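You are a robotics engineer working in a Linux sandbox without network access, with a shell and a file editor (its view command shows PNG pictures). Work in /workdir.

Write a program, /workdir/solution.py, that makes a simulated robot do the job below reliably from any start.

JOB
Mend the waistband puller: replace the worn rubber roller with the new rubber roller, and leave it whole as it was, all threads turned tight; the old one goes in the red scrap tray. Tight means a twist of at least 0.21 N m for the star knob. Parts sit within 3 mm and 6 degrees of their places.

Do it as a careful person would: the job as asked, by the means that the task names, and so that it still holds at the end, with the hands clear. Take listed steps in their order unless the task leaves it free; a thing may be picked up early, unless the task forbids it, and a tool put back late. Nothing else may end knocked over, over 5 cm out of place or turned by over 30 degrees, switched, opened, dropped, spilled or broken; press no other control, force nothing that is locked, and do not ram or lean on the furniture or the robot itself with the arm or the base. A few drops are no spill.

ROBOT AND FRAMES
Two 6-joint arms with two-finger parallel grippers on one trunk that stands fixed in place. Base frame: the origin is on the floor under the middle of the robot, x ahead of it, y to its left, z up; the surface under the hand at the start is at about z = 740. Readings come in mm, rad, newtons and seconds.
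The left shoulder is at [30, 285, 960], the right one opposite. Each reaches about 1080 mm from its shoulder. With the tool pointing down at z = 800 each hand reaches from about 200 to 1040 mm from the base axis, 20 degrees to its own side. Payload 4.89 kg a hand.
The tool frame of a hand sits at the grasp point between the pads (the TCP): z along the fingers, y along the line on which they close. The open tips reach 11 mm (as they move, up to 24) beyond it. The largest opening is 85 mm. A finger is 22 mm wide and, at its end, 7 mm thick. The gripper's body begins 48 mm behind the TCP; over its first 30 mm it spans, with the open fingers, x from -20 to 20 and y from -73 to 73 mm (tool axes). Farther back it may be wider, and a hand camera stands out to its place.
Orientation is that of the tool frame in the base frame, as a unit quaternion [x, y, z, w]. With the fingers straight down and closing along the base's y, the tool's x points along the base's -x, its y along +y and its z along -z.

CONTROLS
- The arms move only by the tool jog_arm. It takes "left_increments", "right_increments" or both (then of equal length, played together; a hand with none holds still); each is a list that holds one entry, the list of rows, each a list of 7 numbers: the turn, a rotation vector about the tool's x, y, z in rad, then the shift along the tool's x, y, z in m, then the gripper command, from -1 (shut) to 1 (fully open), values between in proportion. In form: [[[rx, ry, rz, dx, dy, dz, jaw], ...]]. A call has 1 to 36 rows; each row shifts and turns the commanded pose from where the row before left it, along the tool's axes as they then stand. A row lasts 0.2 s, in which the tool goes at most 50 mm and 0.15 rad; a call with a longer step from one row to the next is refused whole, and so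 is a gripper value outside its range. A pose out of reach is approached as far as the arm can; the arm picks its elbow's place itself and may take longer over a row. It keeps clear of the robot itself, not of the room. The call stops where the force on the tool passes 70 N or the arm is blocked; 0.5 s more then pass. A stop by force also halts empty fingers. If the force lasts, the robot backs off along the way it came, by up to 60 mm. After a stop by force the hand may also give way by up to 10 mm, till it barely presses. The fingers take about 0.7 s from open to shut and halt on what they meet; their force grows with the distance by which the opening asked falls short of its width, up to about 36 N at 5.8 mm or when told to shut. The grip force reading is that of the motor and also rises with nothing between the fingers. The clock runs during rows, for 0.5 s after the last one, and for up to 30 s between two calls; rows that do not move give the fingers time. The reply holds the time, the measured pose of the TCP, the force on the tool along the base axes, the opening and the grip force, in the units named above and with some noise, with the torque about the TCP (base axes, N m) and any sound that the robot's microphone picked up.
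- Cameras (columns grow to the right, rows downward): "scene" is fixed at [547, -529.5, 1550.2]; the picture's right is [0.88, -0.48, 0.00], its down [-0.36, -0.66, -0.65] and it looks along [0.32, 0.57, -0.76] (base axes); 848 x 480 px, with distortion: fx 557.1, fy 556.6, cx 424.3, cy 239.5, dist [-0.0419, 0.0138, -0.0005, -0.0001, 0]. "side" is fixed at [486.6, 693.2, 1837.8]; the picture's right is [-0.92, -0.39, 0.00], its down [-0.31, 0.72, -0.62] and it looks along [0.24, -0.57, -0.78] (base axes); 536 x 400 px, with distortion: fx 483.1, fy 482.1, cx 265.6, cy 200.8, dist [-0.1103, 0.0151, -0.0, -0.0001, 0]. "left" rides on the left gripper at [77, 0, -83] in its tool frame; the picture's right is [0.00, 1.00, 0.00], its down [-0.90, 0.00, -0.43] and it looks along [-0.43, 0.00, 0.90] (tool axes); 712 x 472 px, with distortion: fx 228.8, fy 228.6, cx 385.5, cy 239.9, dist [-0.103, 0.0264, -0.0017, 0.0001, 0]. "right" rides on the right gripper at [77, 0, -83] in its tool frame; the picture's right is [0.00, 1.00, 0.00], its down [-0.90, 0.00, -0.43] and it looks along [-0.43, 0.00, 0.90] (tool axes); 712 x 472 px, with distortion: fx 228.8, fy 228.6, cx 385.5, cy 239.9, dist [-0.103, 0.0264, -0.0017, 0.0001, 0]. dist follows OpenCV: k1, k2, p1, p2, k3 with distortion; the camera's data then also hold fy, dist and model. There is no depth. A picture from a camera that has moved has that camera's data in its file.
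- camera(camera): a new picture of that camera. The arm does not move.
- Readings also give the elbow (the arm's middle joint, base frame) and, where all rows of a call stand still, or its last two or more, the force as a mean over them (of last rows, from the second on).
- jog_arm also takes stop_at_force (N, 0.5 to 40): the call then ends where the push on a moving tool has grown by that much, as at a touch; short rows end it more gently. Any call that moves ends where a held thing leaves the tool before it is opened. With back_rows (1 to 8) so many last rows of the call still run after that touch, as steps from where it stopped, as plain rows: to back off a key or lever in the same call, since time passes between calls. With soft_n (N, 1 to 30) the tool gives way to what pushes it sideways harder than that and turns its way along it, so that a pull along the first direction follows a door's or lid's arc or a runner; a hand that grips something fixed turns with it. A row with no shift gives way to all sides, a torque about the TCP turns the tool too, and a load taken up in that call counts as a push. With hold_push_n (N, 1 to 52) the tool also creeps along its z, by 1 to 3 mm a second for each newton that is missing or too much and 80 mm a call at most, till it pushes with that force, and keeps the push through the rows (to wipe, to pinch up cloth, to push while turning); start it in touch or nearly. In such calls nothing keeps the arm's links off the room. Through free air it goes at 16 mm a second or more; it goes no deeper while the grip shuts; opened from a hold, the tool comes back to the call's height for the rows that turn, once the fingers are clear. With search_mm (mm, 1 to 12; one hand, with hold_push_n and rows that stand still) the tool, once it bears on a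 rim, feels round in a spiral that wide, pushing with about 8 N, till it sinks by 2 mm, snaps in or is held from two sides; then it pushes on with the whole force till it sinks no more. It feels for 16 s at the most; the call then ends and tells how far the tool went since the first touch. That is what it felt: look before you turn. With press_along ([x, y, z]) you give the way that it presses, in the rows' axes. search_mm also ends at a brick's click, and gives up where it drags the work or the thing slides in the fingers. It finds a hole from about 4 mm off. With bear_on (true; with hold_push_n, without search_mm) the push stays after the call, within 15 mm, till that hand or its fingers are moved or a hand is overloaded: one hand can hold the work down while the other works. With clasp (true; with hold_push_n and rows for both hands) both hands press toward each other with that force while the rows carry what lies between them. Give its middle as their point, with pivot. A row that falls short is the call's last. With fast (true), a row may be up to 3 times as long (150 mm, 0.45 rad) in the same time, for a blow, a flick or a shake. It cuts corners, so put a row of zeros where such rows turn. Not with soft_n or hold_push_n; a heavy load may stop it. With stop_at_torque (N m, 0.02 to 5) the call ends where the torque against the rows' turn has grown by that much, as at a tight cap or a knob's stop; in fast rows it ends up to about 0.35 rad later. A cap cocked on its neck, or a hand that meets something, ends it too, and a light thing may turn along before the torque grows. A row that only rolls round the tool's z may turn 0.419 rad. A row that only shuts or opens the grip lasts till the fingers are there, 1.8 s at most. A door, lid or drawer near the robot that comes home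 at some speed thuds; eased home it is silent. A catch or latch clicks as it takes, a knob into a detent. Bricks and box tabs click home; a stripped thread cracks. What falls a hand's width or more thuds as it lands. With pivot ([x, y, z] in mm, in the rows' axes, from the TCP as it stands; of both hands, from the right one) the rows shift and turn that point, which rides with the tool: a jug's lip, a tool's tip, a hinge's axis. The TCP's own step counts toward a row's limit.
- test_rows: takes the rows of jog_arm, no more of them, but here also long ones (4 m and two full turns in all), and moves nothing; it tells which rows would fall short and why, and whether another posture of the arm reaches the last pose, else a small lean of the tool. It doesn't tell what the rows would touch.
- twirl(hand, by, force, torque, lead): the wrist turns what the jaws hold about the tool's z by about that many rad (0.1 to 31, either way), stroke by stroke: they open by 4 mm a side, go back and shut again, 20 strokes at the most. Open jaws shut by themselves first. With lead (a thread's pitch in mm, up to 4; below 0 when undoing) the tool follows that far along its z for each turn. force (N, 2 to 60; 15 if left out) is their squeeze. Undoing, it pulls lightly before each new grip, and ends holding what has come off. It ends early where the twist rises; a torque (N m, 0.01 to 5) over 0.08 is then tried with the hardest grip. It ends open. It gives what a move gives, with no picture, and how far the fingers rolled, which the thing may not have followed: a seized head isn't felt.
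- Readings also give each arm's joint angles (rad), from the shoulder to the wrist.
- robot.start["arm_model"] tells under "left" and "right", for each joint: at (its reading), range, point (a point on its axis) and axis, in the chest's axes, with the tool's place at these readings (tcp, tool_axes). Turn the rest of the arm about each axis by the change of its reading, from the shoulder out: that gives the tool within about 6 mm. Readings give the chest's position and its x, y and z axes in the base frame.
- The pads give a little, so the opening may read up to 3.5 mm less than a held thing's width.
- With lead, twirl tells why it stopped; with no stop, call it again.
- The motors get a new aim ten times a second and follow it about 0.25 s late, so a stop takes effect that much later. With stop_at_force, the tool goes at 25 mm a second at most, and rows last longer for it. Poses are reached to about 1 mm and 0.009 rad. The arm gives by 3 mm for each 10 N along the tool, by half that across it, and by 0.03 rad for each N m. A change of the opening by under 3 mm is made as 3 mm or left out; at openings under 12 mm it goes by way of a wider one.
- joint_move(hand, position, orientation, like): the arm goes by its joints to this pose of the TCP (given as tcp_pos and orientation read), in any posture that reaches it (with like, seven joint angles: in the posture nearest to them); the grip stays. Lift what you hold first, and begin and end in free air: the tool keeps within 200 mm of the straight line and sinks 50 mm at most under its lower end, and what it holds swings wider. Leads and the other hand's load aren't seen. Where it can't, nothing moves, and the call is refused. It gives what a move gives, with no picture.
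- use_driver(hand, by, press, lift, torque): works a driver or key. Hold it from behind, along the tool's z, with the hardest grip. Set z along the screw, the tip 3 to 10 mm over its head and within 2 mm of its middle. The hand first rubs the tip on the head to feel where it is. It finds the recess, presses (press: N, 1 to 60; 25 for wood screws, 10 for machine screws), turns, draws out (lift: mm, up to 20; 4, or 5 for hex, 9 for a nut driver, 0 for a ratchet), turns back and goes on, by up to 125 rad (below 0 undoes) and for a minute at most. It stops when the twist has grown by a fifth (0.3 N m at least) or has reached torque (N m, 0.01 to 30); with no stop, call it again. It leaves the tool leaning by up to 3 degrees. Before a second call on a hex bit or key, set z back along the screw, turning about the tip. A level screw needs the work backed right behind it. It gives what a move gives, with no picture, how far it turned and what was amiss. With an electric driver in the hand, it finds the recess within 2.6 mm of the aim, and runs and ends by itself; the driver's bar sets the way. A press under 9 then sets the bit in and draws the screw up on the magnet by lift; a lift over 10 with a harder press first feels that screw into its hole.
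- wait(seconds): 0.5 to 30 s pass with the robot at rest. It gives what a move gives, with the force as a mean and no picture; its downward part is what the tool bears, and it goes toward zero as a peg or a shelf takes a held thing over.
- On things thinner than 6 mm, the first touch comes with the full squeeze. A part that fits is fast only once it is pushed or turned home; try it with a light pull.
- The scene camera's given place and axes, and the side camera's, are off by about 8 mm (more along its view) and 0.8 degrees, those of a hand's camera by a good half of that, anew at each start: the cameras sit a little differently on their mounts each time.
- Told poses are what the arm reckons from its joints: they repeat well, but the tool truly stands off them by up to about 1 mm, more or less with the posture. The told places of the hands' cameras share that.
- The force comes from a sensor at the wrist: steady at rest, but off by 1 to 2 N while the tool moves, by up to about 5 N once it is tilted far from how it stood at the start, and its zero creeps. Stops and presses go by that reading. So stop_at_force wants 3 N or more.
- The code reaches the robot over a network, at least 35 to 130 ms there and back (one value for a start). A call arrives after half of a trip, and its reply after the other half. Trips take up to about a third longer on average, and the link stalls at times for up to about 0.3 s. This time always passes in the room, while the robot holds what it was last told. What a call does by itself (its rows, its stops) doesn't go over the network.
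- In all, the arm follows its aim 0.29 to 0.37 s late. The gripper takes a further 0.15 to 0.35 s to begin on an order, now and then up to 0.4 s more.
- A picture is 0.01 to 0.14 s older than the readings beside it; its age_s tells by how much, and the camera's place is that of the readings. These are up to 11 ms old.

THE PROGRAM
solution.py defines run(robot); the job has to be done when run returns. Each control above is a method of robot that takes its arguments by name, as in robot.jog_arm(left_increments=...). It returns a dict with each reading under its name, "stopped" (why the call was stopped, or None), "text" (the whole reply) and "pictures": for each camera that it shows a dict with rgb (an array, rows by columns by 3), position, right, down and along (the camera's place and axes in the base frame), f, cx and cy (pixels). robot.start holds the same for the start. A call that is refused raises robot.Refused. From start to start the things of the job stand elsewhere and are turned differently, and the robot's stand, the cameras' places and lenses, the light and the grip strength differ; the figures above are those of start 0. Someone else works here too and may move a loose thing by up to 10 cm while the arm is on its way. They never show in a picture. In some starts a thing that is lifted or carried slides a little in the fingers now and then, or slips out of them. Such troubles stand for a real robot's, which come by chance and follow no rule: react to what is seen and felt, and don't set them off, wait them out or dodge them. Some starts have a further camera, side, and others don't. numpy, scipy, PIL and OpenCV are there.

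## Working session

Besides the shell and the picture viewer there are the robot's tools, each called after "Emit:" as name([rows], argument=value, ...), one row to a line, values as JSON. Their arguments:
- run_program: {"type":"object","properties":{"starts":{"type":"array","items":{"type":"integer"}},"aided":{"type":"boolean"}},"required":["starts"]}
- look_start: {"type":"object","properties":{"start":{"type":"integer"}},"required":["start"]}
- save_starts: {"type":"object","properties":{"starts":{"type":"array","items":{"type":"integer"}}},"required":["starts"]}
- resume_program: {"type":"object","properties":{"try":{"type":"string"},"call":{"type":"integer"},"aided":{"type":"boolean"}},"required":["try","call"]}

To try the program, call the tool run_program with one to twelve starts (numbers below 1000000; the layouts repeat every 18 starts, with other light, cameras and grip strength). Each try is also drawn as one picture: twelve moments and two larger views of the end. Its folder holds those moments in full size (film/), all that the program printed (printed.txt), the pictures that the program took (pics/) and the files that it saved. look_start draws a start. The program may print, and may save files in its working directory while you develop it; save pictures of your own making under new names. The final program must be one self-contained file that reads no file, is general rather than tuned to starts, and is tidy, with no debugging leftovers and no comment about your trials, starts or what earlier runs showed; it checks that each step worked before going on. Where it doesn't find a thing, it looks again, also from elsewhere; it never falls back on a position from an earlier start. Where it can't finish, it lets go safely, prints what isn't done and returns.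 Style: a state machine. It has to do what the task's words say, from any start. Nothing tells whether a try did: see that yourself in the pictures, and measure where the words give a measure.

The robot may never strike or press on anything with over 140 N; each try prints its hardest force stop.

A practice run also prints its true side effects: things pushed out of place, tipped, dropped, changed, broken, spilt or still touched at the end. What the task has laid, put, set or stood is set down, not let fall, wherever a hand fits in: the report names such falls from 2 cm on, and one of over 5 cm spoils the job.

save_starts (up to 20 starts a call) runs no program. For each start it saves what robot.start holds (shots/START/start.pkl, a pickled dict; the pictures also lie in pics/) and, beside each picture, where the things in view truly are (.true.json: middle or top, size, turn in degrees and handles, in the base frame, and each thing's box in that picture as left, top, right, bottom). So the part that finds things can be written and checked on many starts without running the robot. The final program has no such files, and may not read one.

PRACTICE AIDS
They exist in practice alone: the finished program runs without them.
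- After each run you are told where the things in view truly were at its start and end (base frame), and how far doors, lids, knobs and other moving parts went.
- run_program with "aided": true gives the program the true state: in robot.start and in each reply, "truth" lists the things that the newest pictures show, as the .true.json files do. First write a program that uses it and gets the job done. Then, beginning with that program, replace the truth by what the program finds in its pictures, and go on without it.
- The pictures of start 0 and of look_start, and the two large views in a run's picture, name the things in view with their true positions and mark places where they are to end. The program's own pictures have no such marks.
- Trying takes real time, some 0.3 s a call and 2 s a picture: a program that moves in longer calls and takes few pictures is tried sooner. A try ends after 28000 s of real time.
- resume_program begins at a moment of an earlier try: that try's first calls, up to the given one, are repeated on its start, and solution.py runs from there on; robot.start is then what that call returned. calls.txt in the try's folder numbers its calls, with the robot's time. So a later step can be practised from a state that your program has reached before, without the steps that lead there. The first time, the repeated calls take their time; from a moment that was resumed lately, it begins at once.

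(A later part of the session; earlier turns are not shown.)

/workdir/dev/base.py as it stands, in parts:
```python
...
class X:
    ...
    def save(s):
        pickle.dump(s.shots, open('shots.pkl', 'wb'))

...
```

```bash
cd /workdir && cat src/30_vision.py; ls runs/021_start105/pics | head -60 | tr '\n' ' '; ls dev
```

```text
# ------------------------------------------------------------------------------------------ vision

def ramp(values, none, full):
    return np.clip((values - none) / (full - none), 0, 1)


def sample(image, pixels):
    pixels = pixels.astype(np.float32)
    return cv2.remap(image, pixels[..., 0], pixels[..., 1], cv2.INTER_LINEAR, borderMode=cv2.BORDER_REPLICATE)


def shrunk(mask, pixels):
    return cv2.erode(mask.astype(np.uint8), np.ones((3, 3), np.uint8), iterations=pixels) > 0


def grown(mask, pixels):
    return ~shrunk(~mask, pixels)


def white_point(rgb):
    """The colour of the palest things in a picture."""
    smooth = cv2.GaussianBlur(rgb.astype(np.float32), (0, 0), 1)
    palest = smooth.min(axis=2)
    return np.median(smooth[palest >= np.percentile(palest, 99)], axis=0)


def camera_of(picture):
    return Place(np.array(picture["position"], float), np.array([picture[k] for k in ("right", "down", "along")]).T)


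def nudged(place, change):
    return place.then(Place(change[:3], turn(change[3:])))


class View:
    """A hand camera's picture, rid of its distortion and colour cast, and where it was taken."""

    def __init__(self, picture, arm):
        self.arm, self.told = arm, camera_of(picture)
        self.tool = self.told.then(arm.tool_from_camera)
        self.focus = np.array([picture["f"], picture.get("fy", picture["f"])])
        self.middle = np.array([picture["cx"], picture["cy"]])
        lens = np.array([[self.focus[0], 0, self.middle[0]], [0, self.focus[1], self.middle[1]], [0, 0, 1]])
        rgb = cv2.undistort(picture["rgb"], lens, np.array(picture.get("dist", np.zeros(5)), float))
        self.rgb = cv2.GaussianBlur((rgb / arm.white).astype(np.float32), (0, 0), 0.7)
        self.opening = arm.opening

        red, green, blue = np.moveaxis(self.rgb, 2, 0) + 0.02
        bright = self.rgb.max(axis=2)
        warmth, redness, yellowness = 1 - blue / red, 1 - green / red, (green - blue) / np.maximum(red - blue, 0.05)
        teal = (np.maximum(ramp(red / green, 0.88, 0.76), ramp(green - red, 0.06, 0.1))
                * ramp(green, 0.08, 0.14) * ramp(abs(blue / green - 1.03), 0.3, 0.2))
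        wood = ramp(warmth, 0.06, 0.12) * ramp(redness, 0.31, 0.25) * ramp(bright, 0.25, 0.4)
        warmth_of_wood = float(np.clip(np.average(warmth, weights=wood + 1e-6), 0.15, 0.45))
        self.colours = {
            "teal": teal,
            "wood": wood,
            "orange": ramp(redness, 0.23, 0.31) * ramp(yellowness, 0.2, 0.3) * ramp(red, 0.25, 0.4),
            "red": ramp(redness, 0.26, 0.4) * ramp(yellowness, 0.3, 0.2) * ramp(red, 0.12, 0.22),
            "white": ramp(abs(warmth) / warmth_of_wood, 0.42, 0.26) * ramp(bright, 0.45, 0.6),
            "black": (1 - teal) * np.maximum(ramp(bright, 0.52, 0.36) * ramp(red - blue, 0.14, 0.08),
                                             ramp(bright, 0.7, 0.58) * ramp(red - blue, 0.04, 0.01))}

    @property
    def camera(self):
        return nudged(self.told, self.arm.mount)

    def project(self, points, camera=None):
        camera = camera or self.camera
        local = (points - camera.pos) @ camera.axes
        return self.middle + self.focus * local[:, :2] / np.maximum(local[:, 2:], 5.0)

    def on_level(self, pixels, z):
        """Where the rays of these pixels come down to that height."""
        camera = self.camera
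        rays = np.c_[(pixels - self.middle) / self.focus, np.ones(len(pixels))] @ camera.axes.T
        return camera.pos + rays * (z - camera.pos[2]) / np.minimum(rays[:, 2:], -0.05)

    def hull(self, body, camera):
        """The corners of a convex body that make its outline, in their order round it."""
        ahead = np.flatnonzero((body - camera.pos) @ camera.axes[:, 2] > 5)
        if len(ahead) < 3:
            return np.array([0])
        return ahead[cv2.convexHull(self.project(body[ahead], camera).astype(np.float32), returnPoints=False)[:, 0]]

    def mask(self, bodies):
        """The pixels that these convex bodies cover."""
        canvas, camera = np.zeros(self.rgb.shape[:2], np.uint8), self.camera
        for body in bodies:
            corners = self.project(body[self.hull(body, camera)], camera)
            cv2.fillConvexPoly(canvas, np.round(8 * corners).astype(np.int32), 1, shift=3)
        return canvas > 0

    def free(self, bodies=(), margin=2):
        """The pixels that neither the fingers nor these bodies cover."""
        fingers = [self.tool.points(piece) for piece in finger_pieces(self.opening)]
        free = ~grown(self.mask([*fingers, *bodies]), margin)
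        free[:2] = free[-2:] = free[:, :2] = free[:, -2:] = False
        return free

    def rims(self, kind, place):
        """The rims of a thing's holes on the face that is turned to the camera, in its own frame."""
        z = np.copysign(kind.height / 2, place.local(self.camera).pos[2])
        return [np.c_[ring(radius, 24) + (x, 0), np.full(24, z)] for x, radius in kind.holes]

    def outline(self, kind, place):
        """Points on the visible edges of a thing (in its own frame), and their outward normals in the picture."""
        camera, edges, hulls = self.camera, [], []
        for body in kind.pieces + self.rims(kind, place):
            order = self.hull(place.points(body), camera)
            corners = body[np.r_[order, order[0]]]
            pixels = self.project(place.points(corners), camera)
            steps = np.diff(pixels, axis=0)
            lengths = np.linalg.norm(steps, axis=1) + 1e-9
            normals = steps[:, ::-1] * (1, -1) / lengths[:, None]
            ends = np.r_[0, np.cumsum(np.minimum(lengths, 2 * np.linalg.norm(np.diff(corners, axis=0), axis=1) + 1e-9))]
            marks = np.linspace(0, ends[-1], int(np.clip(ends[-1] / 1.5, 4, 400)), endpoint=False)
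            points = np.column_stack([np.interp(marks, ends, axis) for axis in corners.T])
            edges.append((points, normals[np.searchsorted(ends, marks, "right") - 1]))
            hulls.append((normals, np.sum(normals * pixels[:-1], axis=1)))
        count = len(kind.pieces)
        points, normals = map(np.vstack, zip(*edges[:count]))
        pixels = self.project(place.points(points), camera)
        outside = np.all([(pixels @ sides.T - offsets).max(axis=1) > -0.2 for sides, offsets in hulls[:count]], axis=0)
        return (np.vstack([points[outside]] + [rim for rim, _ in edges[count:]]),
                np.vstack([normals[outside]] + [-inward for _, inward in edges[count:]]))

    def edges(self, kind, place, free, reach):
        """Pairs each point of a thing's outline with the edge of its colour that lies within reach of it."""
        points, normals = self.outline(kind, place)
        pixels = self.project(place.points(points))
        steps = np.arange(-reach - 2, reach + 2.1, 0.5)
        lines = pixels[:, None] + normals[:, None] * steps[:, None]
        rgb, colour = sample(self.rgb, lines), sample(self.colours[kind.colour], lines)
        seen = sample(free.astype(np.float32), lines) > 0.99
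        slope = np.linalg.norm(rgb[:, 2:] - rgb[:, :-2], axis=2)
        before, here, after = slope[:, 2:-4], slope[:, 3:-3], slope[:, 4:-2]
        merit = (np.sqrt(here) * (here >= np.maximum(before, after)) * (here > 0.015) * seen[:, 4:-4]
                 * colour[:, :-8] * (1 - 0.6 * colour[:, 8:]) * np.exp(-0.5 * (steps[4:-4] / reach) ** 2))
        top = np.arange(len(points)), merit.argmax(axis=1)
        peak = 0.25 * (before - after)[top] / np.minimum((before + after - 2 * here)[top], -1e-6)
        good = (merit[top] > 0.04) & seen[:, len(steps) // 2]
        targets = pixels + normals * (steps[4:-4][top[1]] + peak)[:, None]
        return points[good], normals[good], targets[good]

    def match(self, kind, place, free, unseen=0.0):
        """How well a thing at this place explains the picture: 1 if its colour fills its outline and ends there."""
        shape = self.mask([place.points(piece) for piece in kind.pieces])
        holes = grown(self.mask([place.points(rim) for rim in self.rims(kind, place)]), 1)
        inside, around = shrunk(shape, 1) & ~holes & free, grown(shape, 5) & ~grown(shape, 2) & free
        if min(inside.sum(), around.sum()) < 20 or inside.sum() < 0.15 * shape.sum():
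            return unseen
        colour = self.colours[kind.colour]
        return float(colour[inside].mean() - colour[around].mean())

    def shows(self, kind, place, free):
        """What share of a thing's outline lies on free pixels, and what share of that lies on edges."""
        pixels = self.project(place.points(self.outline(kind, place)[0]))
        seen = sample(free.astype(np.float32), pixels[:, None]).sum()
        points, _, targets = self.edges(kind, place, free, 2)
        close = np.linalg.norm(self.project(place.points(points)) - targets, axis=1) < 1.3
        return seen / len(pixels), close.sum() / max(seen, 1)

    def rate(self, kind, place, free):
        """What share of a thing at this place is in sight, and how well it fits both the colours and the edges."""
        seen, sharp = self.shows(kind, place, free)
        return seen, self.match(kind, place, free) * min(0.4 + 0.75 * sharp, 1.0)


def fit(scene, guess, spread, reaches):
    """Adjusts the unknowns until the outlines lie on the edges in the pictures.

    scene(unknowns) lists (view, camera, kind, place, free pixels); spread tells how sure the guess is.
    Each outline may stand off its edges by a fraction of a pixel all round, as blur makes it do.
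    """
    guess, spread = np.array(guess, float), np.array(spread, float)
    unknowns, count = guess, len(guess)
    for reach in reaches:
        pairs = []
        for view, camera, kind, place, free in scene(unknowns):
            pairs.append(view.edges(kind, view.camera.then(camera.local(place)), free, reach))

        def misses(scaled):
            found = [0.6 * scaled]
            for (view, camera, _, place, _), (points, normals, targets), blur in zip(
                    scene(guess + spread * scaled[:count]), pairs, 0.4 * scaled[count:]):
                miss = np.sum((view.project(place.points(points), camera) - targets) * normals, axis=1) + blur
                found.append(0.25 * reach * np.arcsinh(miss / (0.2 * reach)) / (1 + abs(miss) / reach) ** 0.3)
            return np.concatenate(found)

        scaled = least_squares(misses, np.r_[(unknowns - guess) / spread, np.zeros(len(pairs))], max_nfev=8).x
        unknowns = guess + spread * scaled[:count]
    return unknowns


def refine(view, kind, place, free):
    """Fits a thing that rests near this place: it may have shifted and turned, but keeps its height and lean."""
    def moved(unknowns):
        return Place(place.pos + (*unknowns[:2], 0), about_z(unknowns[2]) @ place.axes)

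    camera = view.camera
    wide = int(np.clip(0.2 * kind.width * view.focus[0] / np.linalg.norm(place.pos - camera.pos), 6, 16))
    found = moved(fit(lambda unknowns: [(view, camera, kind, moved(unknowns), free)],
                      np.zeros(3), (30, 30, 0.5), (wide, wide, 5, 3, 2)))
    seen, mark = view.rate(kind, found, free)
    return mark * min(seen / 0.55, 1.0), found


def best(findings):
    return max(findings, key=lambda finding: finding[0], default=(0.0, None))


def blobs(view, colour, free, z):
    """Each patch of a colour, as the points on the level z that its pixels show."""
    patches = grown(shrunk((view.colours[colour] > 0.5) & free, 1), 2)
    _, labels, stats, _ = cv2.connectedComponentsWithStats(patches.astype(np.uint8))
    largest = [k for k in 1 + np.argsort(-stats[1:, cv2.CC_STAT_AREA])[:12] if stats[k, cv2.CC_STAT_AREA] > 50]
    return [view.on_level(np.argwhere(labels == k)[:, ::-1], z) for k in largest]


def phases(kind, place):
    """The place, and turns of it that together try out how a thing's teeth or lobes may stand."""
    thirds = (0, 1, -1) if 0 < kind.period < np.pi else (0,)
    return [Place(place.pos, place.axes @ about_z(kind.period * k / 3)) for k in thirds]


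def find(view, kind, support, free):
    """Looks for a thing that stands upright on the level support. Returns how well it matches, and its place."""
    guesses, level = [], support + kind.height / 2
    for points in blobs(view, kind.colour, free, level):
        middle, (across, along), angle = cv2.minAreaRect(points[:, :2].astype(np.float32))
        if 0.5 * kind.length < max(across, along) < 2 * kind.length + 3 * kind.height and in_range(middle):
            pos = view.on_level(view.project(points).mean(axis=0, keepdims=True), level)[0]
            guesses += [Place.level(pos, np.radians(angle + 45 * k)) for k in range(4 if kind.period else 1)]
    guesses.sort(key=lambda place: -view.match(kind, place, free))
    return best(refine(view, kind, place, free) for place in guesses[:5])


def sightings(views, frees, kind, table):
    """Points in space at which the views agree on a patch of a thing's colour and size, the likeliest first."""
    rays, shades = [], []
    for view, free in zip(views, frees):
        shade = np.zeros(free.shape, np.float32)
        for points in blobs(view, kind.colour, free, table):
            if 0.4 * kind.width < np.ptp(points[:, :2], axis=0).max() < 2 * kind.length + 3 * kind.height:
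                hull = cv2.convexHull(view.project(points).round().astype(np.int32))
                cv2.fillConvexPoly(shade, hull, 1)
                middle = np.array([cv2.minAreaRect(hull)[0]])
                rays.append(np.vstack([view.on_level(middle, table + z) for z in range(5, 110, 3)]))
        shades.append(cv2.GaussianBlur(shade, (0, 0), 8))
    found = []
    for ray in rays:
        votes = sum(sample(shade, view.project(ray)[:, None])[:, 0] for view, shade in zip(views, shades))
        found.append((votes.max(), ray[votes.argmax()]))
    points = []
    for _, point in sorted(found, key=lambda sighting: -sighting[0]):
        if in_range(point) and all(np.linalg.norm(point - other) > 0.4 * kind.width for other in points):
            points.append(point)
    return points


def attitudes(kind):
    """Axes that are spread over all the ways in which a fallen thing may lie."""
    steps = np.arange(12) * np.pi / 6
    if kind is PLATE:
        return [about_z(yaw) @ about_y(pitch) @ turn((roll, 0, 0))
                for yaw in steps / 2 for pitch in (0, -0.3, 0.3) for roll in 1.5 * steps[:4]]
    return [about_z(yaw) @ about_y(lean) for lean in steps[:7 if kind is KNOB else 4]
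            for yaw in steps[:12 if np.sin(lean) > 0.1 else 1]]


def varied(kind, places, count):
    """So many of the places, from the first on, passing over those that stand much like one already taken."""
    taken, telling = [], [0, 2] if kind is PLATE else [2]
    for place in places:
        cosines = [np.sum(place.axes * other.axes, axis=0)[telling] for other in taken]
        if all(min(cosine if kind is KNOB else abs(cosine)) < 0.8 for cosine in cosines):
            taken.append(place)
    return taken[:count]


# How far a thing may be from a first guess: along x, y and z, and turned about them.
AT_REST = (15, 15, 0.1, 0.001, 0.001, 0.4)
ON_PIN = (1.5, 1.5, 8, 0.01, 0.01, 0.4)
ANYHOW = (15, 15, 15, 0.3, 0.3, 0.4)


def fit_place(views, frees, kind, start, spread):
    """Fits a thing to several views at once. Returns how well they agree with it, and its place."""
    def moved(unknowns):
        return Place(start.pos + unknowns[:3], turn(unknowns[3:]) @ start.axes)

    def scene(unknowns):
        place = moved(unknowns)
        return [(view, view.camera, kind, place, free) for view, free in zip(views, frees)]

    found = moved(fit(scene, np.zeros(6), spread, (12, 12, 8, 5, 3, 2)))
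    seen, marks = np.array([view.rate(kind, found, free) for view, free in zip(views, frees)]).T
    return seen @ marks / max(seen.sum(), 1.4), found


def find_card(view, table, free):
    """Looks for the card from the front: its foot is the near edge of a large white patch."""
    guesses = []
    for points in blobs(view, "white", free, table)[:3]:
        for yaw in np.linspace(-0.7, 0.7, 15):
            depth, side, _ = (points @ about_z(yaw)).T
            foot = np.percentile(depth, 1)
            left, right = np.percentile(side[depth < foot + 60], (98, 2))
            for middle in (left - CARD.width / 2, (left + right) / 2, right + CARD.width / 2):
                place = Place.level(about_z(yaw) @ (foot, middle, table + CARD.height / 2), yaw)
                guesses.append((view.match(CARD, place, free) if in_range(place.pos) else 0.0, place))
    guesses.sort(key=lambda guess: -guess[0])
    return best(refine(view, CARD, place, free) for _, place in guesses[:5])


def in_range(point):
    return 300 < point[0] < 1300 and abs(point[1]) < 900


def calibrate(views, puller):
    """Works out how a hand's camera sits, and the puller's place, from views of it from several sides.

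    Returns the puller's place, or None if the views do not agree.
    """
    def layout(unknowns):
        frame = Place.level(puller.pos + (*unknowns[:2], 0), puller.yaw + unknowns[2])
        knobs = [(KNOB, frame.then(Place.level((x, 0, KNOB_TOP - KNOB.height / 2), yaw)))
                 for x, yaw in zip((-STUD_AT, STUD_AT), unknowns[3:5])]
        return frame, [(PLATE, frame.then(Place.level((0, 0, PLATE_TOP - PLATE.height / 2), 0))), *knobs]

    def misses(unknowns):
        points = layout(unknowns)[1][0][1].points(ends)
        return np.r_[unknowns / spread, np.ravel([
            (view.project(points, nudged(view.told, unknowns[5:])) - pixels) @ weights
            for view, pixels, weights in plates])]

    def scene(unknowns):
        return [(view, nudged(view.told, unknowns[5:]), kind, place, free[kind])
                for view, free in zip(views, frees) for kind, place in layout(unknowns)[1]]

    arm, plates = views[0].arm, []
    ends, spread = box((-STUD_AT, STUD_AT), (0,), (0,)), np.array([15, 15, 0.1, 0.5, 0.5, 5, 5, 5, 0.01, 0.01, 0.01])
    for view in views:
        match, plate = find(view, PLATE, puller.pos[2] + POST_TOP, view.free())
        if match > 0.2 and apart(plate.pos, puller.pos) < 45:
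            plate = Place.level(plate.pos, puller.yaw + wrap(plate.yaw - puller.yaw, np.pi))
            pixels = view.project(plate.points(ends))
            lengthwise = about_z(heading(pixels[1] - pixels[0]))[:2, :2]
            plates.append((view, pixels, lengthwise * (0.06, 1)))  # the knobs hide where the plate ends
    if len(plates) < 4:
        return None
    found = least_squares(misses, np.zeros(11), x_scale=spread, loss="soft_l1", f_scale=2).x
    for reaches in ((8, 6, 5), (4, 3), (2, 2)):
        arm.mount = found[5:]
        knobs = [place.points(piece) for _, place in layout(found)[1][1:] for piece in KNOB.pieces]
        frees = [{PLATE: view.free(knobs), KNOB: view.free()} for view in views]
        found = fit(scene, found, spread, reaches)
    arm.mount = found[5:]
    frame, (plate, *_) = layout(found)
    matches = [view.match(*plate, free[PLATE]) for view, free in zip(views, frees)]
    return frame if np.percentile(matches, 35) > 0.84 else None


# How far a held part may be from where it is expected: forward, sideways and down, its swing and its spin.
SETTLED = (3, 0.5, 0.3, 0.003, 0.3)
SUNK = (0.3, 0.2, 5, 0.003, 0.3)
ASKEW = (5, 0.5, 4, 0.1, 0.3)


def fit_hold(view, kind, hold, spread, sinks=(0,)):
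    """Fits a held part, starting from the likeliest of the depths by which it may have sunk between the pads.

    Returns the share of its outline that lies on edges, and its place in the tool frame.
    """
    def moved(start, unknowns):
        return Place(start.pos + unknowns[:3] @ ways, about_y(unknowns[3]) @ start.axes @ about_z(unknowns[4]))

    def fitted(start):
        found = moved(start, fit(lambda unknowns: [(view, camera, kind, view.tool.then(moved(start, unknowns)), free)],
                                 np.zeros(5), spread, (12, 8, 5, 3, 2)))
        return view.shows(kind, view.tool.then(found), free)[1], found.spun_like(hold, kind.period)

    camera, free, down = view.camera, view.free(margin=3), -view.tool.axes[2]
    ways = np.array([np.cross((0, 1, 0), down), (0, 1, 0), down])
    starts = [start.shifted(down * sink) for sink in sinks for start in phases(kind, hold)]
    starts.sort(key=lambda start: -view.match(kind, view.tool.then(start), free))
    return best(map(fitted, starts[:3]))


000_left.json 000_left.png 000_right.json 000_right.png 000_scene.json 000_scene.png 000_side.json 000_side.png 002_left.json 002_left.png 005_right.json 005_right.png 009_right.json 009_right.png 011_right.json 011_right.png 016_right.json 016_right.png 020_right.json 020_right.png 025_left.json 025_left.png 027_left.json 027_left.png 032_left.json 032_left.png 035_left.json 035_left.png 045_left.json 045_left.png 048_left.json 048_left.png 052_left.json 052_left.png 054_left.json 054_left.png 065_right.json 065_right.png 068_right.json 068_right.png 072_right.json 072_right.png 076_right.json 076_right.png 080_left.json 080_left.png 085_left.json 085_left.png 088_left.json 088_left.png 090_left.json 090_left.png 092_left.json 092_left.png 096_right.json 096_right.png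 098_right.json 098_right.png 100_right.json 100_right.png base.py
brief.sh
cam0.py
cases.py
collect.py
e1.py
e2.py
e3.py
e4.py
e5.py
e6.py
e7.py
e8.py
ed.py
hook.py
lib.py
pk.py
sheet.py
sol.py
src_014
src_016
src_018
src_021
t1.py
t10.py
t11.py
t12.py
t13.py
t14.py
t15.py
t16.py
t17.py
t18.py
t19.py
t2.py
t20.py
t21.py
t22.py
t3.py
t4.py
t5.py
t6.py
t7.py
t8.py
t9.py
x_drop.py
x_torque.py
```

```bash
cd /workdir && cat src/20_shapes.py; cut -c1-200 runs/021_start105/trace.txt | grep -v picture | grep -i -E "confirm|locate|spot|notice" | sed -n 13,60p
```

```text
# ------------------------------------------------------------------------------------------ shapes

def ring(radius, count=36):
    angles = np.arange(count) * 2 * np.pi / count
    return radius * np.c_[np.cos(angles), np.sin(angles)]


def oblong(length, width, corner):
    arcs = ring(corner, 16)
    return np.vstack([arcs + (sx * (length / 2 - corner), sy * (width / 2 - corner))
                      for sx in (-1, 1) for sy in (-1, 1)])


def prism(outline, low, high):
    return np.vstack([np.c_[outline, np.full(len(outline), z)] for z in (low, high)])


def box(xs, ys, zs):
    return np.array([(x, y, z) for x in xs for y in ys for z in zs], float)


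def spokes(count, root, root_width, tip, tip_width, low, high):
    """A star with an even count of points, as bars through its middle."""
    bar = np.array([(sx * r, sy * w / 2) for r, w in ((root, root_width), (tip, tip_width))
                    for sx in (-1, 1) for sy in (-1, 1)])
    return [prism(bar, low, high) @ about_z(k * 2 * np.pi / count).T for k in range(count // 2)]


@dataclass(frozen=True, eq=False)
class Kind:
    """A sort of thing. Its own frame lies in its middle, with z up and x along its length."""
    colour: str
    length: float
    width: float
    height: float
    pieces: list             # convex bodies that make up its outline
    holes: tuple = ()        # (x, radius) of the discs on its faces that are not of its colour
    period: float = 0.0      # the turn about z after which it looks the same; 0 if it is round
    tips_over: float = 0.0   # how far over its foot the fingertips end when they grip it

    @property
    def can_lie(self):
        """Whether it stays on its side."""
        return self.height > self.width / 2

    @cached_property
    def corners(self):
        return np.vstack(self.pieces)


KNOB = Kind("black", 31, 31, 19, [prism(ring(11.5), -3.5, 9.5), prism(ring(7.5), -9.5, -3.5)]
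            + spokes(6, 10, 8.5, 15.4, 3.75, -3.5, 9.5), period=np.pi / 3, tips_over=3)
PLATE = Kind("teal", 182, 32, 10,
             [np.vstack([prism(oblong(182, 32, 8), -5, 5), box(np.linspace(-70, 70, 11), (-16, 16), (-5, 5))])],
             holes=((-STUD_AT, 3.8), (-SHAFT_AT, 5.5), (SHAFT_AT, 5.5), (STUD_AT, 3.8)), period=np.pi, tips_over=1.8)
GEAR = Kind("white", 46, 46, 12, [prism(ring(20.5), -6, 6)] + spokes(22, 20, 3.6, 23, 2, -6, 6),
            holes=((0, 5.3),), period=np.pi / 11, tips_over=2)
WORN = Kind("black", 46, 46, 36, [prism(ring(23), -18, 18)], holes=((0, 12),), tips_over=7)
NEW = replace(WORN, colour="orange")
TRAY = Kind("red", 150, 120, 30, [prism(oblong(149, 119, 5), -15, 14.5)], period=np.pi)
TRAY_FLOOR = 4.0

# The instruction card leans back; its frame lies at half its height over the middle of its front foot.
CARD_RUN, CARD_DEPTH = 134.0, 193.0
CARD_MARGIN = 60.0  # its pictures begin at about this height
CARD = Kind("white", 420, 420, 265, [np.array([(CARD_RUN * up, side, 265 * (up - 0.5)) for up in np.linspace(0, 1, 12)
                                               for side in np.linspace(-210, 210, 15)])])

# What stays of the puller when it is stripped, in its frame: x points from the steel roller to the rubber one.
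FRAME = [("cream", box((-95, 95), (-35, 35), (0, BASE_TOP))),
         ("black", prism(ring(23) - (SHAFT_AT, 0), BASE_TOP, POST_TOP)),
         *[(colour, box((sign * 95, sign * 114), (-12, 12), (0, 8)))  # steel feet, which may look either way
           for sign in (-1, 1) for colour in ("black", "white")],
         *[("white", body) for sign in (-1, 1) for body in (
             prism(ring(8) + (sign * STUD_AT, 0), BASE_TOP, POST_TOP),
             prism(ring(3) + (sign * STUD_AT, 0), POST_TOP, STUD_TOP),
             prism(ring(5) + (sign * SHAFT_AT, 0), BASE_TOP, SHAFT_TOP))]]


def tip_reach(opening):
    """How far the fingertips reach beyond the TCP; they swing on 57.5 mm links."""
    return np.sqrt(57.5 ** 2 - (opening / 2 - 5.5) ** 2) - 33


def finger_pieces(opening):
    """The two fingers and their links as convex bodies in the tool frame."""
    pad, tip = opening / 2, tip_reach(opening)
    one = [box((-11, 11), (pad, pad + 7), (tip - 38, tip)),
           np.vstack([box((-8, 8), (pad, pad + 10), (tip - 6,)), box((-8, 8), (pad, pad + 16), (tip - 18, tip - 38))]),
           np.vstack([box((-19, 19), (pad - 1, pad + 13), (tip - 40,)), box((-19, 19), (5, 21), (-85,))]),
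           box((-14, 14), (pad, pad + 30), (tip - 58, tip - 44)),
           np.vstack([box((-14, 14), (pad + 19, pad + 32), (tip - 45,)), box((-14, 14), (25, 73), (-80,))])]
    return one + [piece * (1, -1, 1) for piece in one] + [box((-20, 20), (-25, 25), (-90, -50))]


@cache
def hand_points(opening):
    """Points on the hand's outside, in the tool frame, close enough together to check clearances."""
    pad, tip = opening / 2, tip_reach(opening)
    finger = np.vstack([box(np.linspace(-11, 11, 5), (pad, pad + 7), (tip,)),
                        box((-11, 0, 11), (pad, pad + 10), np.arange(tip - 36, tip, 8)),
                        box((-19, -10, 0, 10, 19), np.linspace(pad, pad + 32, 5), (tip - 42,)),
                        box((-20, -7, 7, 20), np.arange(3, 74, 10), (-48,)),
                        box((-20, 20), np.arange(3, 74, 10), (-62, -76))])
    wrist = [np.c_[ring(np.interp(back, (88, 140, 200), (40, 44, 60)), 20), np.full(20, -back)]
             for back in (*range(88, 210, 12), 250, 290)]
    camera = box(np.arange(45, 106, 6), np.arange(-15, 16, 6), (-77,))
    connector = box((-60, -50, -40), (-16, -8, 0, 8, 16), (-78,))
    their_ends = box((-60, 105), (-16, -5, 5, 16), (-90, -102, -114, -126))
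    return np.vstack([finger, finger * (1, -1, 1), *wrist, camera, connector, their_ends])


def column(place, length, width, top, corner=0.0, shift=(0, 0)):
    """An obstacle that stands on the table, with a rounded oblong for its footprint."""
    return (*place.points((*shift, 0))[:2], place.yaw, length / 2 - corner, width / 2 - corner, corner, top)


def clearance(points, columns):
    """The least room between the points and the columns; a millimetre above one counts as six beside it."""
    x, y, yaw, half_length, half_width, corner, top = np.array(columns).T
    dx, dy = points[:, :1] - x, points[:, 1:2] - y
    u = np.abs(dx * np.cos(yaw) + dy * np.sin(yaw)) - half_length
    v = np.abs(dy * np.cos(yaw) - dx * np.sin(yaw)) - half_width
    beside = np.hypot(np.maximum(u, 0), np.maximum(v, 0)) + np.minimum(np.maximum(u, v), 0) - corner
    return float(np.maximum(beside, 6 * (points[:, 2:] - top)).min())


     locate new roller 0.46 table [ 764. -256.  758.] lean 0/None true [] cpu 3
     locate new roller 0.62 table [ 764. -255.  758.] lean 0/None true [] cpu 3
     confirm first star knob seat True match 0.96
     confirm first star knob table True match 0.98
     confirm second star knob seat True match 0.96
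     confirm second star knob table True match 0.96
     confirm bearing plate seat True match 0.99
     confirm bearing plate table True match 0.98
     confirm nylon gear seat True match 0.50
     confirm nylon gear table True match 0.93
     confirm worn roller seat True match 0.99
     confirm scrap tray table True match 0.94
     confirm worn roller tray True match 0.97
     confirm new roller table True match 0.96
     confirm new roller seat True match 1.00
     confirm nylon gear table True match 0.94
     confirm nylon gear seat True match 0.58
     confirm bearing plate table True match 0.98
     confirm bearing plate seat True match 0.99
     confirm first star knob table True match 0.96
     confirm first star knob seat True match 0.95
     confirm second star knob table True match 0.95
     confirm second star knob seat True match 0.97
     confirm scrap tray table True match 0.87
     confirm worn roller tray True match 0.95
```

```bash
cd /workdir && cat src/50_bench.py | sed -n 1,260p; cat dev/hook.py; cat dev/cases.py | head -60
```

```text
# ---------------------------------------------------------------------------- what is on the table

@dataclass(eq=False)
class Thing:
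    name: str
    kind: Kind
    where: str = "lost"    # "seat", "table", "tray", "hand", "astray" (fallen onto or against something) or "lost"
    place: Place = None    # where it was last known to be
    seat: Place = None     # its place in the puller
    pin_top: float = 0.0   # the height of the top of the pin that it goes onto
    gauge: Arm = None      # the arm that has felt out its seat
    fitted: bool = False   # it has been put back in its seat
    vouched: bool = False  # a search has found it just where it was thought to be

    @property
    def body(self):
        return self.place.points(self.kind.corners)

    @property
    def course(self):
        """The heading of its length or of its lean, along which the pads have to lie; None if any will do."""
        axis = self.place.axes[:, 0 if self.kind is PLATE else 2]
        return heading(axis) if abs(axis[2]) < 0.99 else None

    @property
    def is_awry(self):
        return self.where == "astray" or self.place.lean > 0.14

    def note(self, where, place):
        """Notes where it is. Of turns that look the same, it takes the one nearest to the last."""
        if self.kind is not KNOB and place.axes[2, 2] < 0:
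            place = place.flipped()
        self.where, self.place = where, place.spun_like(self.place or place, self.kind.period)
        self.fitted = self.fitted and where == "seat" and place.pos[2] < self.seat.pos[2] + 3


class Bench:
    """What is known about the things on the table."""

    def __init__(self):
        self.table = TABLE_GUESS
        self.puller = self.card = None
        self.tray = Thing("scrap tray", TRAY)
        self.worn, self.new = Thing("worn roller", WORN), Thing("new roller", NEW)
        self.gear, self.plate = Thing("nylon gear", GEAR), Thing("bearing plate", PLATE)
        self.knobs = [Thing("first star knob", KNOB), Thing("second star knob", KNOB)]
        self.things = [self.tray, self.worn, self.new, self.gear, self.plate, *self.knobs]
        self.overviews = []  # views of the whole table, from the first look round
        self.blocked = []    # places where setting down met with something
        self.missed = []     # poses of the hand in which taking hold came to nothing

    def set_puller(self, puller):
        """Takes the puller to stand there, with its old parts in it."""
        self.puller = puller
        seats = {self.worn: (SHAFT_AT, BASE_TOP, SHAFT_TOP), self.new: (SHAFT_AT, BASE_TOP, SHAFT_TOP),
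                 self.gear: (SHAFT_AT, ROLLER_TOP, SHAFT_TOP), self.plate: (0, POST_TOP, STUD_TOP),
                 self.knobs[0]: (-STUD_AT, PLATE_TOP, STUD_TOP), self.knobs[1]: (STUD_AT, PLATE_TOP, STUD_TOP)}
        for part, (along, foot, pin_top) in seats.items():
            part.seat = puller.then(Place.level((along, 0, foot + part.kind.height / 2), 0))
            part.pin_top = puller.pos[2] + pin_top
            if part is not self.new:
                part.where, part.place = "seat", part.seat

    def orient_puller(self, views):
        """The rubber roller is at the end with the pale gear; the steel roller's gear is black."""
        def paleness(along):
            gear = self.puller.points(prism(ring(22) + (along, 0), ROLLER_TOP + 2, POST_TOP - 2))
            return np.vstack([view.rgb[view.mask([gear]) & view.free([self.plate.body])] for view in views]).mean()

        if paleness(SHAFT_AT) < paleness(-SHAFT_AT):
            self.set_puller(Place.level(self.puller.pos, self.puller.yaw + np.pi))

    def refit_card(self, views):
        def moved(unknowns):
            return Place.level((*unknowns[:2], self.table + CARD.height / 2), unknowns[2])

        def scene(unknowns):
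            return [(view, view.camera, CARD, moved(unknowns), free) for view, free in zip(views, frees)]

        frees = [view.free(body for _, body in self.bodies()) for view in views]
        self.card = moved(fit(scene, (*self.card.pos[:2], self.card.yaw), (20, 20, 0.1), (16, 12, 8, 5, 3)))

    def others(self, *but):
        return [thing for thing in self.things if thing.where != "lost" and thing not in but]

    def unfitted(self):
        """The parts that have yet to go in, from the bottom up."""
        return [part for part in (self.new, self.gear, self.plate, *self.knobs) if not part.fitted]

    def bodies(self, *but):
        """The puller's frame and all known things but those, as convex bodies with their colours."""
        return ([(colour, self.puller.points(body)) for colour, body in FRAME]
                + [(thing.kind.colour, thing.body) for thing in self.others(*but)])

    def free_pixels(self, view, thing, level, in_tray=False):
        """The pixels of a view in which nothing can be taken for the thing, or hide it if it is at that height."""
        hidden = []
        for colour, body in self.bodies(thing, self.tray if in_tray else None):
            if colour == thing.kind.colour:
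                hidden.append(body)
            elif body[:, 2].max() > level:
                hidden.append(np.c_[body[:, :2], np.maximum(body[:, 2], level)])
        if self.card:
            face = self.card.points(CARD.corners)
            hidden.append(face if thing.kind.colour == CARD.colour else face[face[:, 2] > self.table + CARD_MARGIN])
        return view.free(hidden)

    def in_tray(self, point):
        if self.tray.where == "lost":
            return False
        x, y, _ = np.abs((point - self.tray.place.pos) @ self.tray.place.axes)
        return x < TRAY.length / 2 - 12 and y < TRAY.width / 2 - 12

    def is_on_card(self, point):
        """Whether what is seen at this point can only be one of the card's pictures."""
        return bool(self.card) and clearance(point[None], self.card_columns()) < -4

    def support(self, where):
        return self.table + (TRAY_FLOOR if where == "tray" else 0.0)

    def resting(self, kind, place, where):
        """How a thing that is let go at this place comes to rest on the table or in the tray."""
        axis = place.axes[:, 2]
        lies = kind.can_lie and abs(axis[2]) < 0.7
        z = self.support(where) + (kind.width if lies else kind.height) / 2
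        return Place(np.r_[place.pos[:2], z], onto(axis, axis * ((1, 1, 0) if lies else UP)) @ place.axes)

    def confirm(self, thing, view, where, place):
        """Checks that a thing is near that place, and notes where exactly."""
        free = self.free_pixels(view, thing, place.pos[2], where == "tray")
        match, found = best(refine(view, thing.kind, start, free) for start in phases(thing.kind, place))
        least, leeway = (0.45, 6) if where == "seat" else (0.62, 40)
        if match < least or apart(found.pos, place.pos) > leeway:
            return False
        thing.note(where, found)
        return True

    def spot(self, thing, views):
        """Searches each view by itself for a thing that stands on the table, and notes where it is."""
        level = self.table + thing.kind.height / 2
        found = [find(view, thing.kind, self.table, self.free_pixels(view, thing, level)) for view in views]
        match, place = best(finding for finding in found if finding[1] and not self.is_on_card(finding[1].pos))
        if match > 0.7:
            thing.note("table", place)
        return match > 0.7

    def fit_to(self, views, part, start, spread):
        frees = [self.free_pixels(view, part, start.pos[2], self.in_tray(start.pos)) for view in views]
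        return fit_place(views, frees, part.kind, start, spread)

    def oddness(self, part, place):
        """How much speaks against a part lying at that place: it can neither sink into the table nor float."""
        body = place.points(part.kind.corners)
        gap = body[:, 2].min() - self.table
        floats = gap > 6 and clearance(body - 4 * UP, self.solids(part)) > 10
        return 0.03 + 0.02 * max(-gap - 1, 0) + 0.4 * floats

    def locate(self, part, views):
        """Works out from several views together how a part lies, however it may have fallen.

        Returns how well that matches, and where the part is with its place.
        """
        kind, falls, options = part.kind, [], []
        frees = [self.free_pixels(view, part, self.table + KNOB_TOP, in_tray=True) for view in views]
        for point in [point for point in sightings(views, frees, kind, self.table) if not self.is_on_card(point)][:3]:
            frees = [self.free_pixels(view, part, point[2], self.in_tray(point)) for view in views]
            starts = [Place(point, axes) for axes in attitudes(kind)]
            starts.sort(key=lambda start: -sum(view.match(kind, start, free) for view, free in zip(views, frees)))
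            falls += [self.fit_to(views, part, start, ANYHOW) for start in varied(kind, starts, 7)]
        for match, place in sorted(falls, key=lambda fall: -fall[0])[:4]:
            options.append((match - self.oddness(part, place), ("astray", place)))
            where = "tray" if self.in_tray(place.pos) else "table"
            rest = self.resting(kind, place, where)
            for start in (rest, rest.flipped()) if kind is KNOB else (rest,):
                match, place = self.fit_to(views, part, start, AT_REST)
                options.append((match, (where, place)))
        for start in phases(kind, part.seat):
            match, place = self.fit_to(views, part, start, ON_PIN)
            if apart(place.pos, start.pos) < 3 and place.pos[2] > start.pos[2] - 3:
                options.append((match + 0.03, ("seat", place)))
        return best(options)

    def recheck(self, views, fallen):
        """Counts those loose things as lost that a falling part may have knocked and that the views do not bear out."""
        for thing in self.others(fallen):
            if thing.where in ("table", "astray") and apart(thing.place.pos, fallen.place.pos) < 200:
                match, place = self.fit_to(views, thing, thing.place, AT_REST)
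                thing.note(thing.where if match > 0.7 else "lost", place if match > 0.7 else thing.place)

    def notice(self, view, but):
        """Counts loose things as lost that are not where this view should show them. Tells whether there were any."""
        gone = []
        for thing in self.others(but):
            if thing.where == "table" and not thing.vouched:
                free = self.free_pixels(view, thing, thing.place.pos[2])
                in_sight = view.shows(thing.kind, thing.place, free)[0] > 0.8
                if in_sight and view.match(thing.kind, thing.place, free, unseen=1.0) < 0.35:
                    gone.append(thing)
        for thing in gone:
            thing.where = "lost"
        return bool(gone)

    def card_columns(self):
        fronts = [(CARD_RUN * step - 3, self.table + CARD.height * (step + 0.05)) for step in np.arange(0, 1, 0.05)]
        return [column(self.card, CARD_DEPTH - front, CARD.width + 8, top, shift=((CARD_DEPTH + front) / 2, 0))
                for front, top in fronts if self.card]

    def obstacles(self, but=None):
        """Everything but that thing, as columns."""
        return self.solids(but) + self.card_columns()

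    def solids(self, but):
        """The puller's frame and all known things but that one, as columns."""
        puller, table = self.puller, self.table
        columns = [column(puller, 190, 70, table + BASE_TOP), column(puller, 228, 24, table + 8),
                   column(puller, 46, 46, table + POST_TOP, 23, (-SHAFT_AT, 0))]
        for sign in (-1, 1):
            columns += [column(puller, 16, 16, table + STUD_TOP, 8, (sign * STUD_AT, 0)),
                        column(puller, 16, 16, table + SHAFT_TOP, 8, (sign * SHAFT_AT, 0))]
        for thing in (thing for thing in self.others(but) if thing.where != "hand"):
            kind, place, top = thing.kind, thing.place, thing.body[:, 2].max()
            if thing is self.tray:
                for sign in (-1, 1):
                    columns += [column(place, kind.length, 8, top, 0, (0, sign * (kind.width / 2 - 4))),
                                column(place, 8, kind.width, top, 0, (sign * (kind.length / 2 - 4), 0))]
            elif thing.course is None:
                columns.append(column(place, kind.width, kind.width, top, kind.width / 2))
            else:
                level = Place.level(place.pos, thing.course)
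                columns.append(column(level, *np.ptp(thing.body @ level.axes, axis=0)[:2], top, 4))
        return columns

    def is_bare(self, points):
        """Whether the first look round showed nothing but table at these points."""
        return any(sample(view.colours["wood"], view.project(points)[:, None]).mean() > 0.9 for view in self.overviews)


# ---------------------------------------------------------------------------------------- planning

TILTS = (0, 0.14, -0.14, 0.26, -0.26, 0.38, -0.38, 0.52, -0.52, 0.66, -0.66, 0.78, -0.78, -0.9, -1.0)
MOST_TILT, TILT_EFFORT = 1.05, 6.0
UNDER_KNUCKLE = np.vstack([prism(ring(radius, 16), -65, -40) for radius in (50, 130)])


@dataclass(frozen=True)
class Grip:
    arm: Arm
    yaw: float
    tilt: float
    span: float           # the thing's size between the pads
    margin: float = 18.0  # by how much the fingers open wider than that
    deep: bool = True     # the pads go down nearly to the thing's foot; else they take it with their very tips

    @property
    def opening(self):
        return self.span + self.margin

    def pose(self, thing):
        """The pose in which the pads cover the thing's middle."""
        room = thing.place.pos[2] - thing.body[:, 2].min() - thing.kind.tips_over


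# ---- practice only
import pickle, traceback, time, functools, os
_LOG = dict(log=[]); _LINES = []; _CTX = dict(state="", job=None, truth=None)
def say(*a): _LINES.append(" ".join(str(x) for x in a))
np.set_printoptions(precision=1, suppress=True, linewidth=200)
_NAMES = {"worn roller": "worn rubber roller", "new roller": "new rubber roller", "nylon gear": "nylon gear", "bearing plate": "bearing plate", "first star knob": "star knob", "second star knob": "star knob", "scrap tray": "red scrap tray"}
def _plain(p): return None if p is None else (p.pos, p.axes)
class _Proxy:
    def __init__(s, r): s.r = r; s.start = r.start; s.Refused = r.Refused; s.n = 0; s.t = 0
    def __getattr__(s, name):
        def call(**kw):
            s.n += 1
            if s.t > _CTX.get("cap", 3500) or len(_LOG["log"]) > _CTX.get("pics", 200): raise RuntimeError("practice cap")
            r = getattr(s.r, name)(**kw); job = _CTX["job"]
            if name == "camera":
                c = kw["camera"]; p = r["pictures"][c]; arm = [a for a in job.arms if a.side == c][0]; _CTX["truth"] = r.get("truth")
                b = job.bench
                _LOG["log"].append(dict(cam=c, tag=_CTX["state"], call=s.n, truth=r.get("truth") or [], opening=arm.opening, mount=arm.mount.copy(), white=arm.white,
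                    part=job.part.name if job.part else None, hold=_plain(job.hold), goal=job.goal, table=b.table, puller=_plain(b.puller), card=_plain(b.card),
                    things={t.name: (t.where, _plain(t.place), _plain(t.seat)) for t in b.things},
                    pic={k: v for k, v in p.items() if k != "rgb"}, png=cv2.imencode(".png", p["rgb"][..., ::-1])[1]))
                say("     #%d picture %d" % (s.n, len(_LOG["log"]) - 1))
            else:
                s.t = r["t"]
                h = kw.get("hand") or ("left" if "left_increments" in kw else "right")
                opts = {k: v for k, v in kw.items() if not k.endswith("increments") and k not in ("hand", "press_along")}
                extra = [x for x in r["text"].split("\n") if not x.startswith(("left_", "right_", "t:", "chest")) and "joints allow" not in x]
                if opts or extra:
                    say("     #%d" % s.n, name, h[0], opts, r[h + "_tcp_pos"], "F", r[h + "_force"], "Tz", r[h + "_ft_torque"][2], "open", r[h + "_opening"], " | ".join(extra).replace("the force on the tool changed by as much as was asked; the commanded pose now lies on the row's line, as far along as the tool got", "touch")[:330])
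            return r
        return call
def _wrap(name):
    f = getattr(Job, name)
    @functools.wraps(f)
    def g(self):
        _CTX["state"] = name; t0 = time.process_time()
        say("%s t=%.0f #%d %s -> %s" % (name.upper(), self.robot.t, self.robot.n, self.part.name if self.part else "", self.goal))
        try: return f(self)
        except Trouble as e: say("  TROUBLE", e); raise
        finally:
            p = self.part
            if name == "plan" and self.grip: say("     grip %s yaw %.0f tilt %.2f open %.0f goal %s cpu %.1f" % (self.grip.arm.side, np.degrees(wrap(self.grip.yaw)), self.grip.tilt, self.grip.opening, self.goal, time.process_time() - t0))
            if name == "gauge": say("     table %.1f" % self.bench.table, "puller", self.bench.puller.pos, "%.2f" % np.degrees(self.bench.puller.yaw), "card", self.bench.card and (self.bench.card.pos, round(np.degrees(self.bench.card.yaw))), [(t.name, t.where, t.place and t.place.pos) for t in (self.bench.new, self.bench.tray)])
            if name in ("approach", "take", "carry", "insert", "verify") and p and p.place:
                T = [t for t in _CTX["truth"] or [] if t["name"] == _NAMES[p.name] and "centre" in t]
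                T = min(T, key=lambda t: apart(t["centre"], p.place.pos)) if T else None
                say("     est", p.where, p.place.pos, "yaw %.1f lean %.1f" % (np.degrees(p.place.yaw), np.degrees(p.place.lean)), "hold", self.hold and self.hold.pos, "true", T and (T["centre"], T["yaw"], T["tilt"]))
    setattr(Job, name, g)
for _n in _STATES: _wrap(_n)
def _spy(name):
    f = globals()[name]
    def g(*a, **k):
        r = f(*a, **k); _CTX.setdefault("m", []).append(r[0]); return r
    globals()[name] = g
_confirm = Bench.confirm
def _c(self, thing, view, where, place):
    _CTX["m"] = []; r = _confirm(self, thing, view, where, place)
    say("     confirm", thing.name, where, r, "match %.2f" % max(_CTX["m"])); return r
Bench.confirm = _c; _spy("refine")
_spot = Bench.spot
def _s(self, thing, views):
    _CTX["m"] = []; r = _spot(self, thing, views)
    say("     spot", thing.name, r, thing.where, r and (thing.place.pos, "lean %.0f" % np.degrees(thing.place.lean)), "match %.2f" % max(_CTX["m"] + [0])); return r
Bench.spot = _s
_locate = Bench.locate
def _lo(self, thing, views):
    t0 = time.process_time(); r = _locate(self, thing, views); x = r[1] and replace(thing, where=r[1][0], place=r[1][1])
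    T = [t for t in _CTX["truth"] or [] if t["name"] == _NAMES[thing.name] and "centre" in t]
    if T and x: T = [min(T, key=lambda t: apart(t["centre"], x.place.pos))]
    say("     locate", thing.name, "%.2f" % r[0], x and "%s %s lean %.0f/%s" % (x.where, x.place.pos.round(), np.degrees(x.place.lean), x.course and round(np.degrees(x.course))), "true", [(t["centre"], t["tilt"]) for t in T], "cpu %.0f" % (time.process_time() - t0)); return r
Bench.locate = _lo
def run(robot):
    r = _Proxy(robot); job = _CTX["job"] = Job(r)
    _LOG["start"] = {k: v for k, v in robot.start.items() if k != "pictures"}
    _LOG["start"]["pictures"] = {c: {k: v for k, v in p.items() if k != "rgb"} for c, p in robot.start["pictures"].items()}
    try: job.work()
    except Exception: traceback.print_exc(); say(traceback.format_exc())
    finally:
        open("trace.txt", "w").write("\n".join(_LINES) + "\n")
        L = _LOG["log"]
        for k in range(0, len(L), 50): pickle.dump(dict(start=_LOG["start"], log=L[k:k + 50]), open("log%d.pkl" % (k // 50), "wb"))

def _hold_spy(name):
    f = getattr(Job, name)
    def g(self, *a):
        old = self.hold; t0 = time.process_time(); r = f(self, *a); view = _CTX["view"]
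        T = [t for t in _CTX["truth"] or [] if t["name"] == _NAMES[self.part.name] and "centre" in t]
        T = min(T, key=lambda t: apart(t["centre"], view.tool.pos)) if T else None
        say("     hold", "kept" if self.hold is old else "NEW", self.hold.pos, "lean %.1f" % np.degrees(view.tool.then(self.hold).lean), "sharp %.2f" % view.shows(self.part.kind, view.tool.then(self.hold), view.free(margin=3))[1],
            "true", T and (view.tool.local(Place(np.array(T["centre"]), np.eye(3))).pos, T["tilt"]), "cpu %.1f" % (time.process_time() - t0))
        return r
    setattr(Job, name, g)
_hold_spy("settle_hold"); _hold_spy("track_hold")
_look = Arm.look
def _l(self):
    _CTX["view"] = v = _look(self); return v
Arm.look = _l
# lists the locate calls of runs: picture numbers and result
import re,sys
def cases(run):
    ks=[]; out=[]
    for line in open('/workdir/runs/%s/trace.txt'%run):
        m=re.search(r'picture (\d+)',line)
        if m: ks.append(int(m.group(1)))
        elif 'locate' in line: out.append((ks,line.strip())); ks=[]
        elif re.match('[A-Z]',line): ks=[]
    return out
if __name__=='__main__':
    for ks,l in cases(sys.argv[1]): print(','.join(map(str,ks)),l[7:140])
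```

```bash
cd /workdir && python3 -c "
from PIL import Image
P='runs/021_start105/pics/'
fs=['005_right','065_right','096_right','045_left']
W=Image.new('RGB',(1424,944))
for i,f in enumerate(fs): W.paste(Image.open(P+f+'.png'),(712*(i%2),472*(i//2)))
W.save('v/a.png')"
```

```text
(no output)
```

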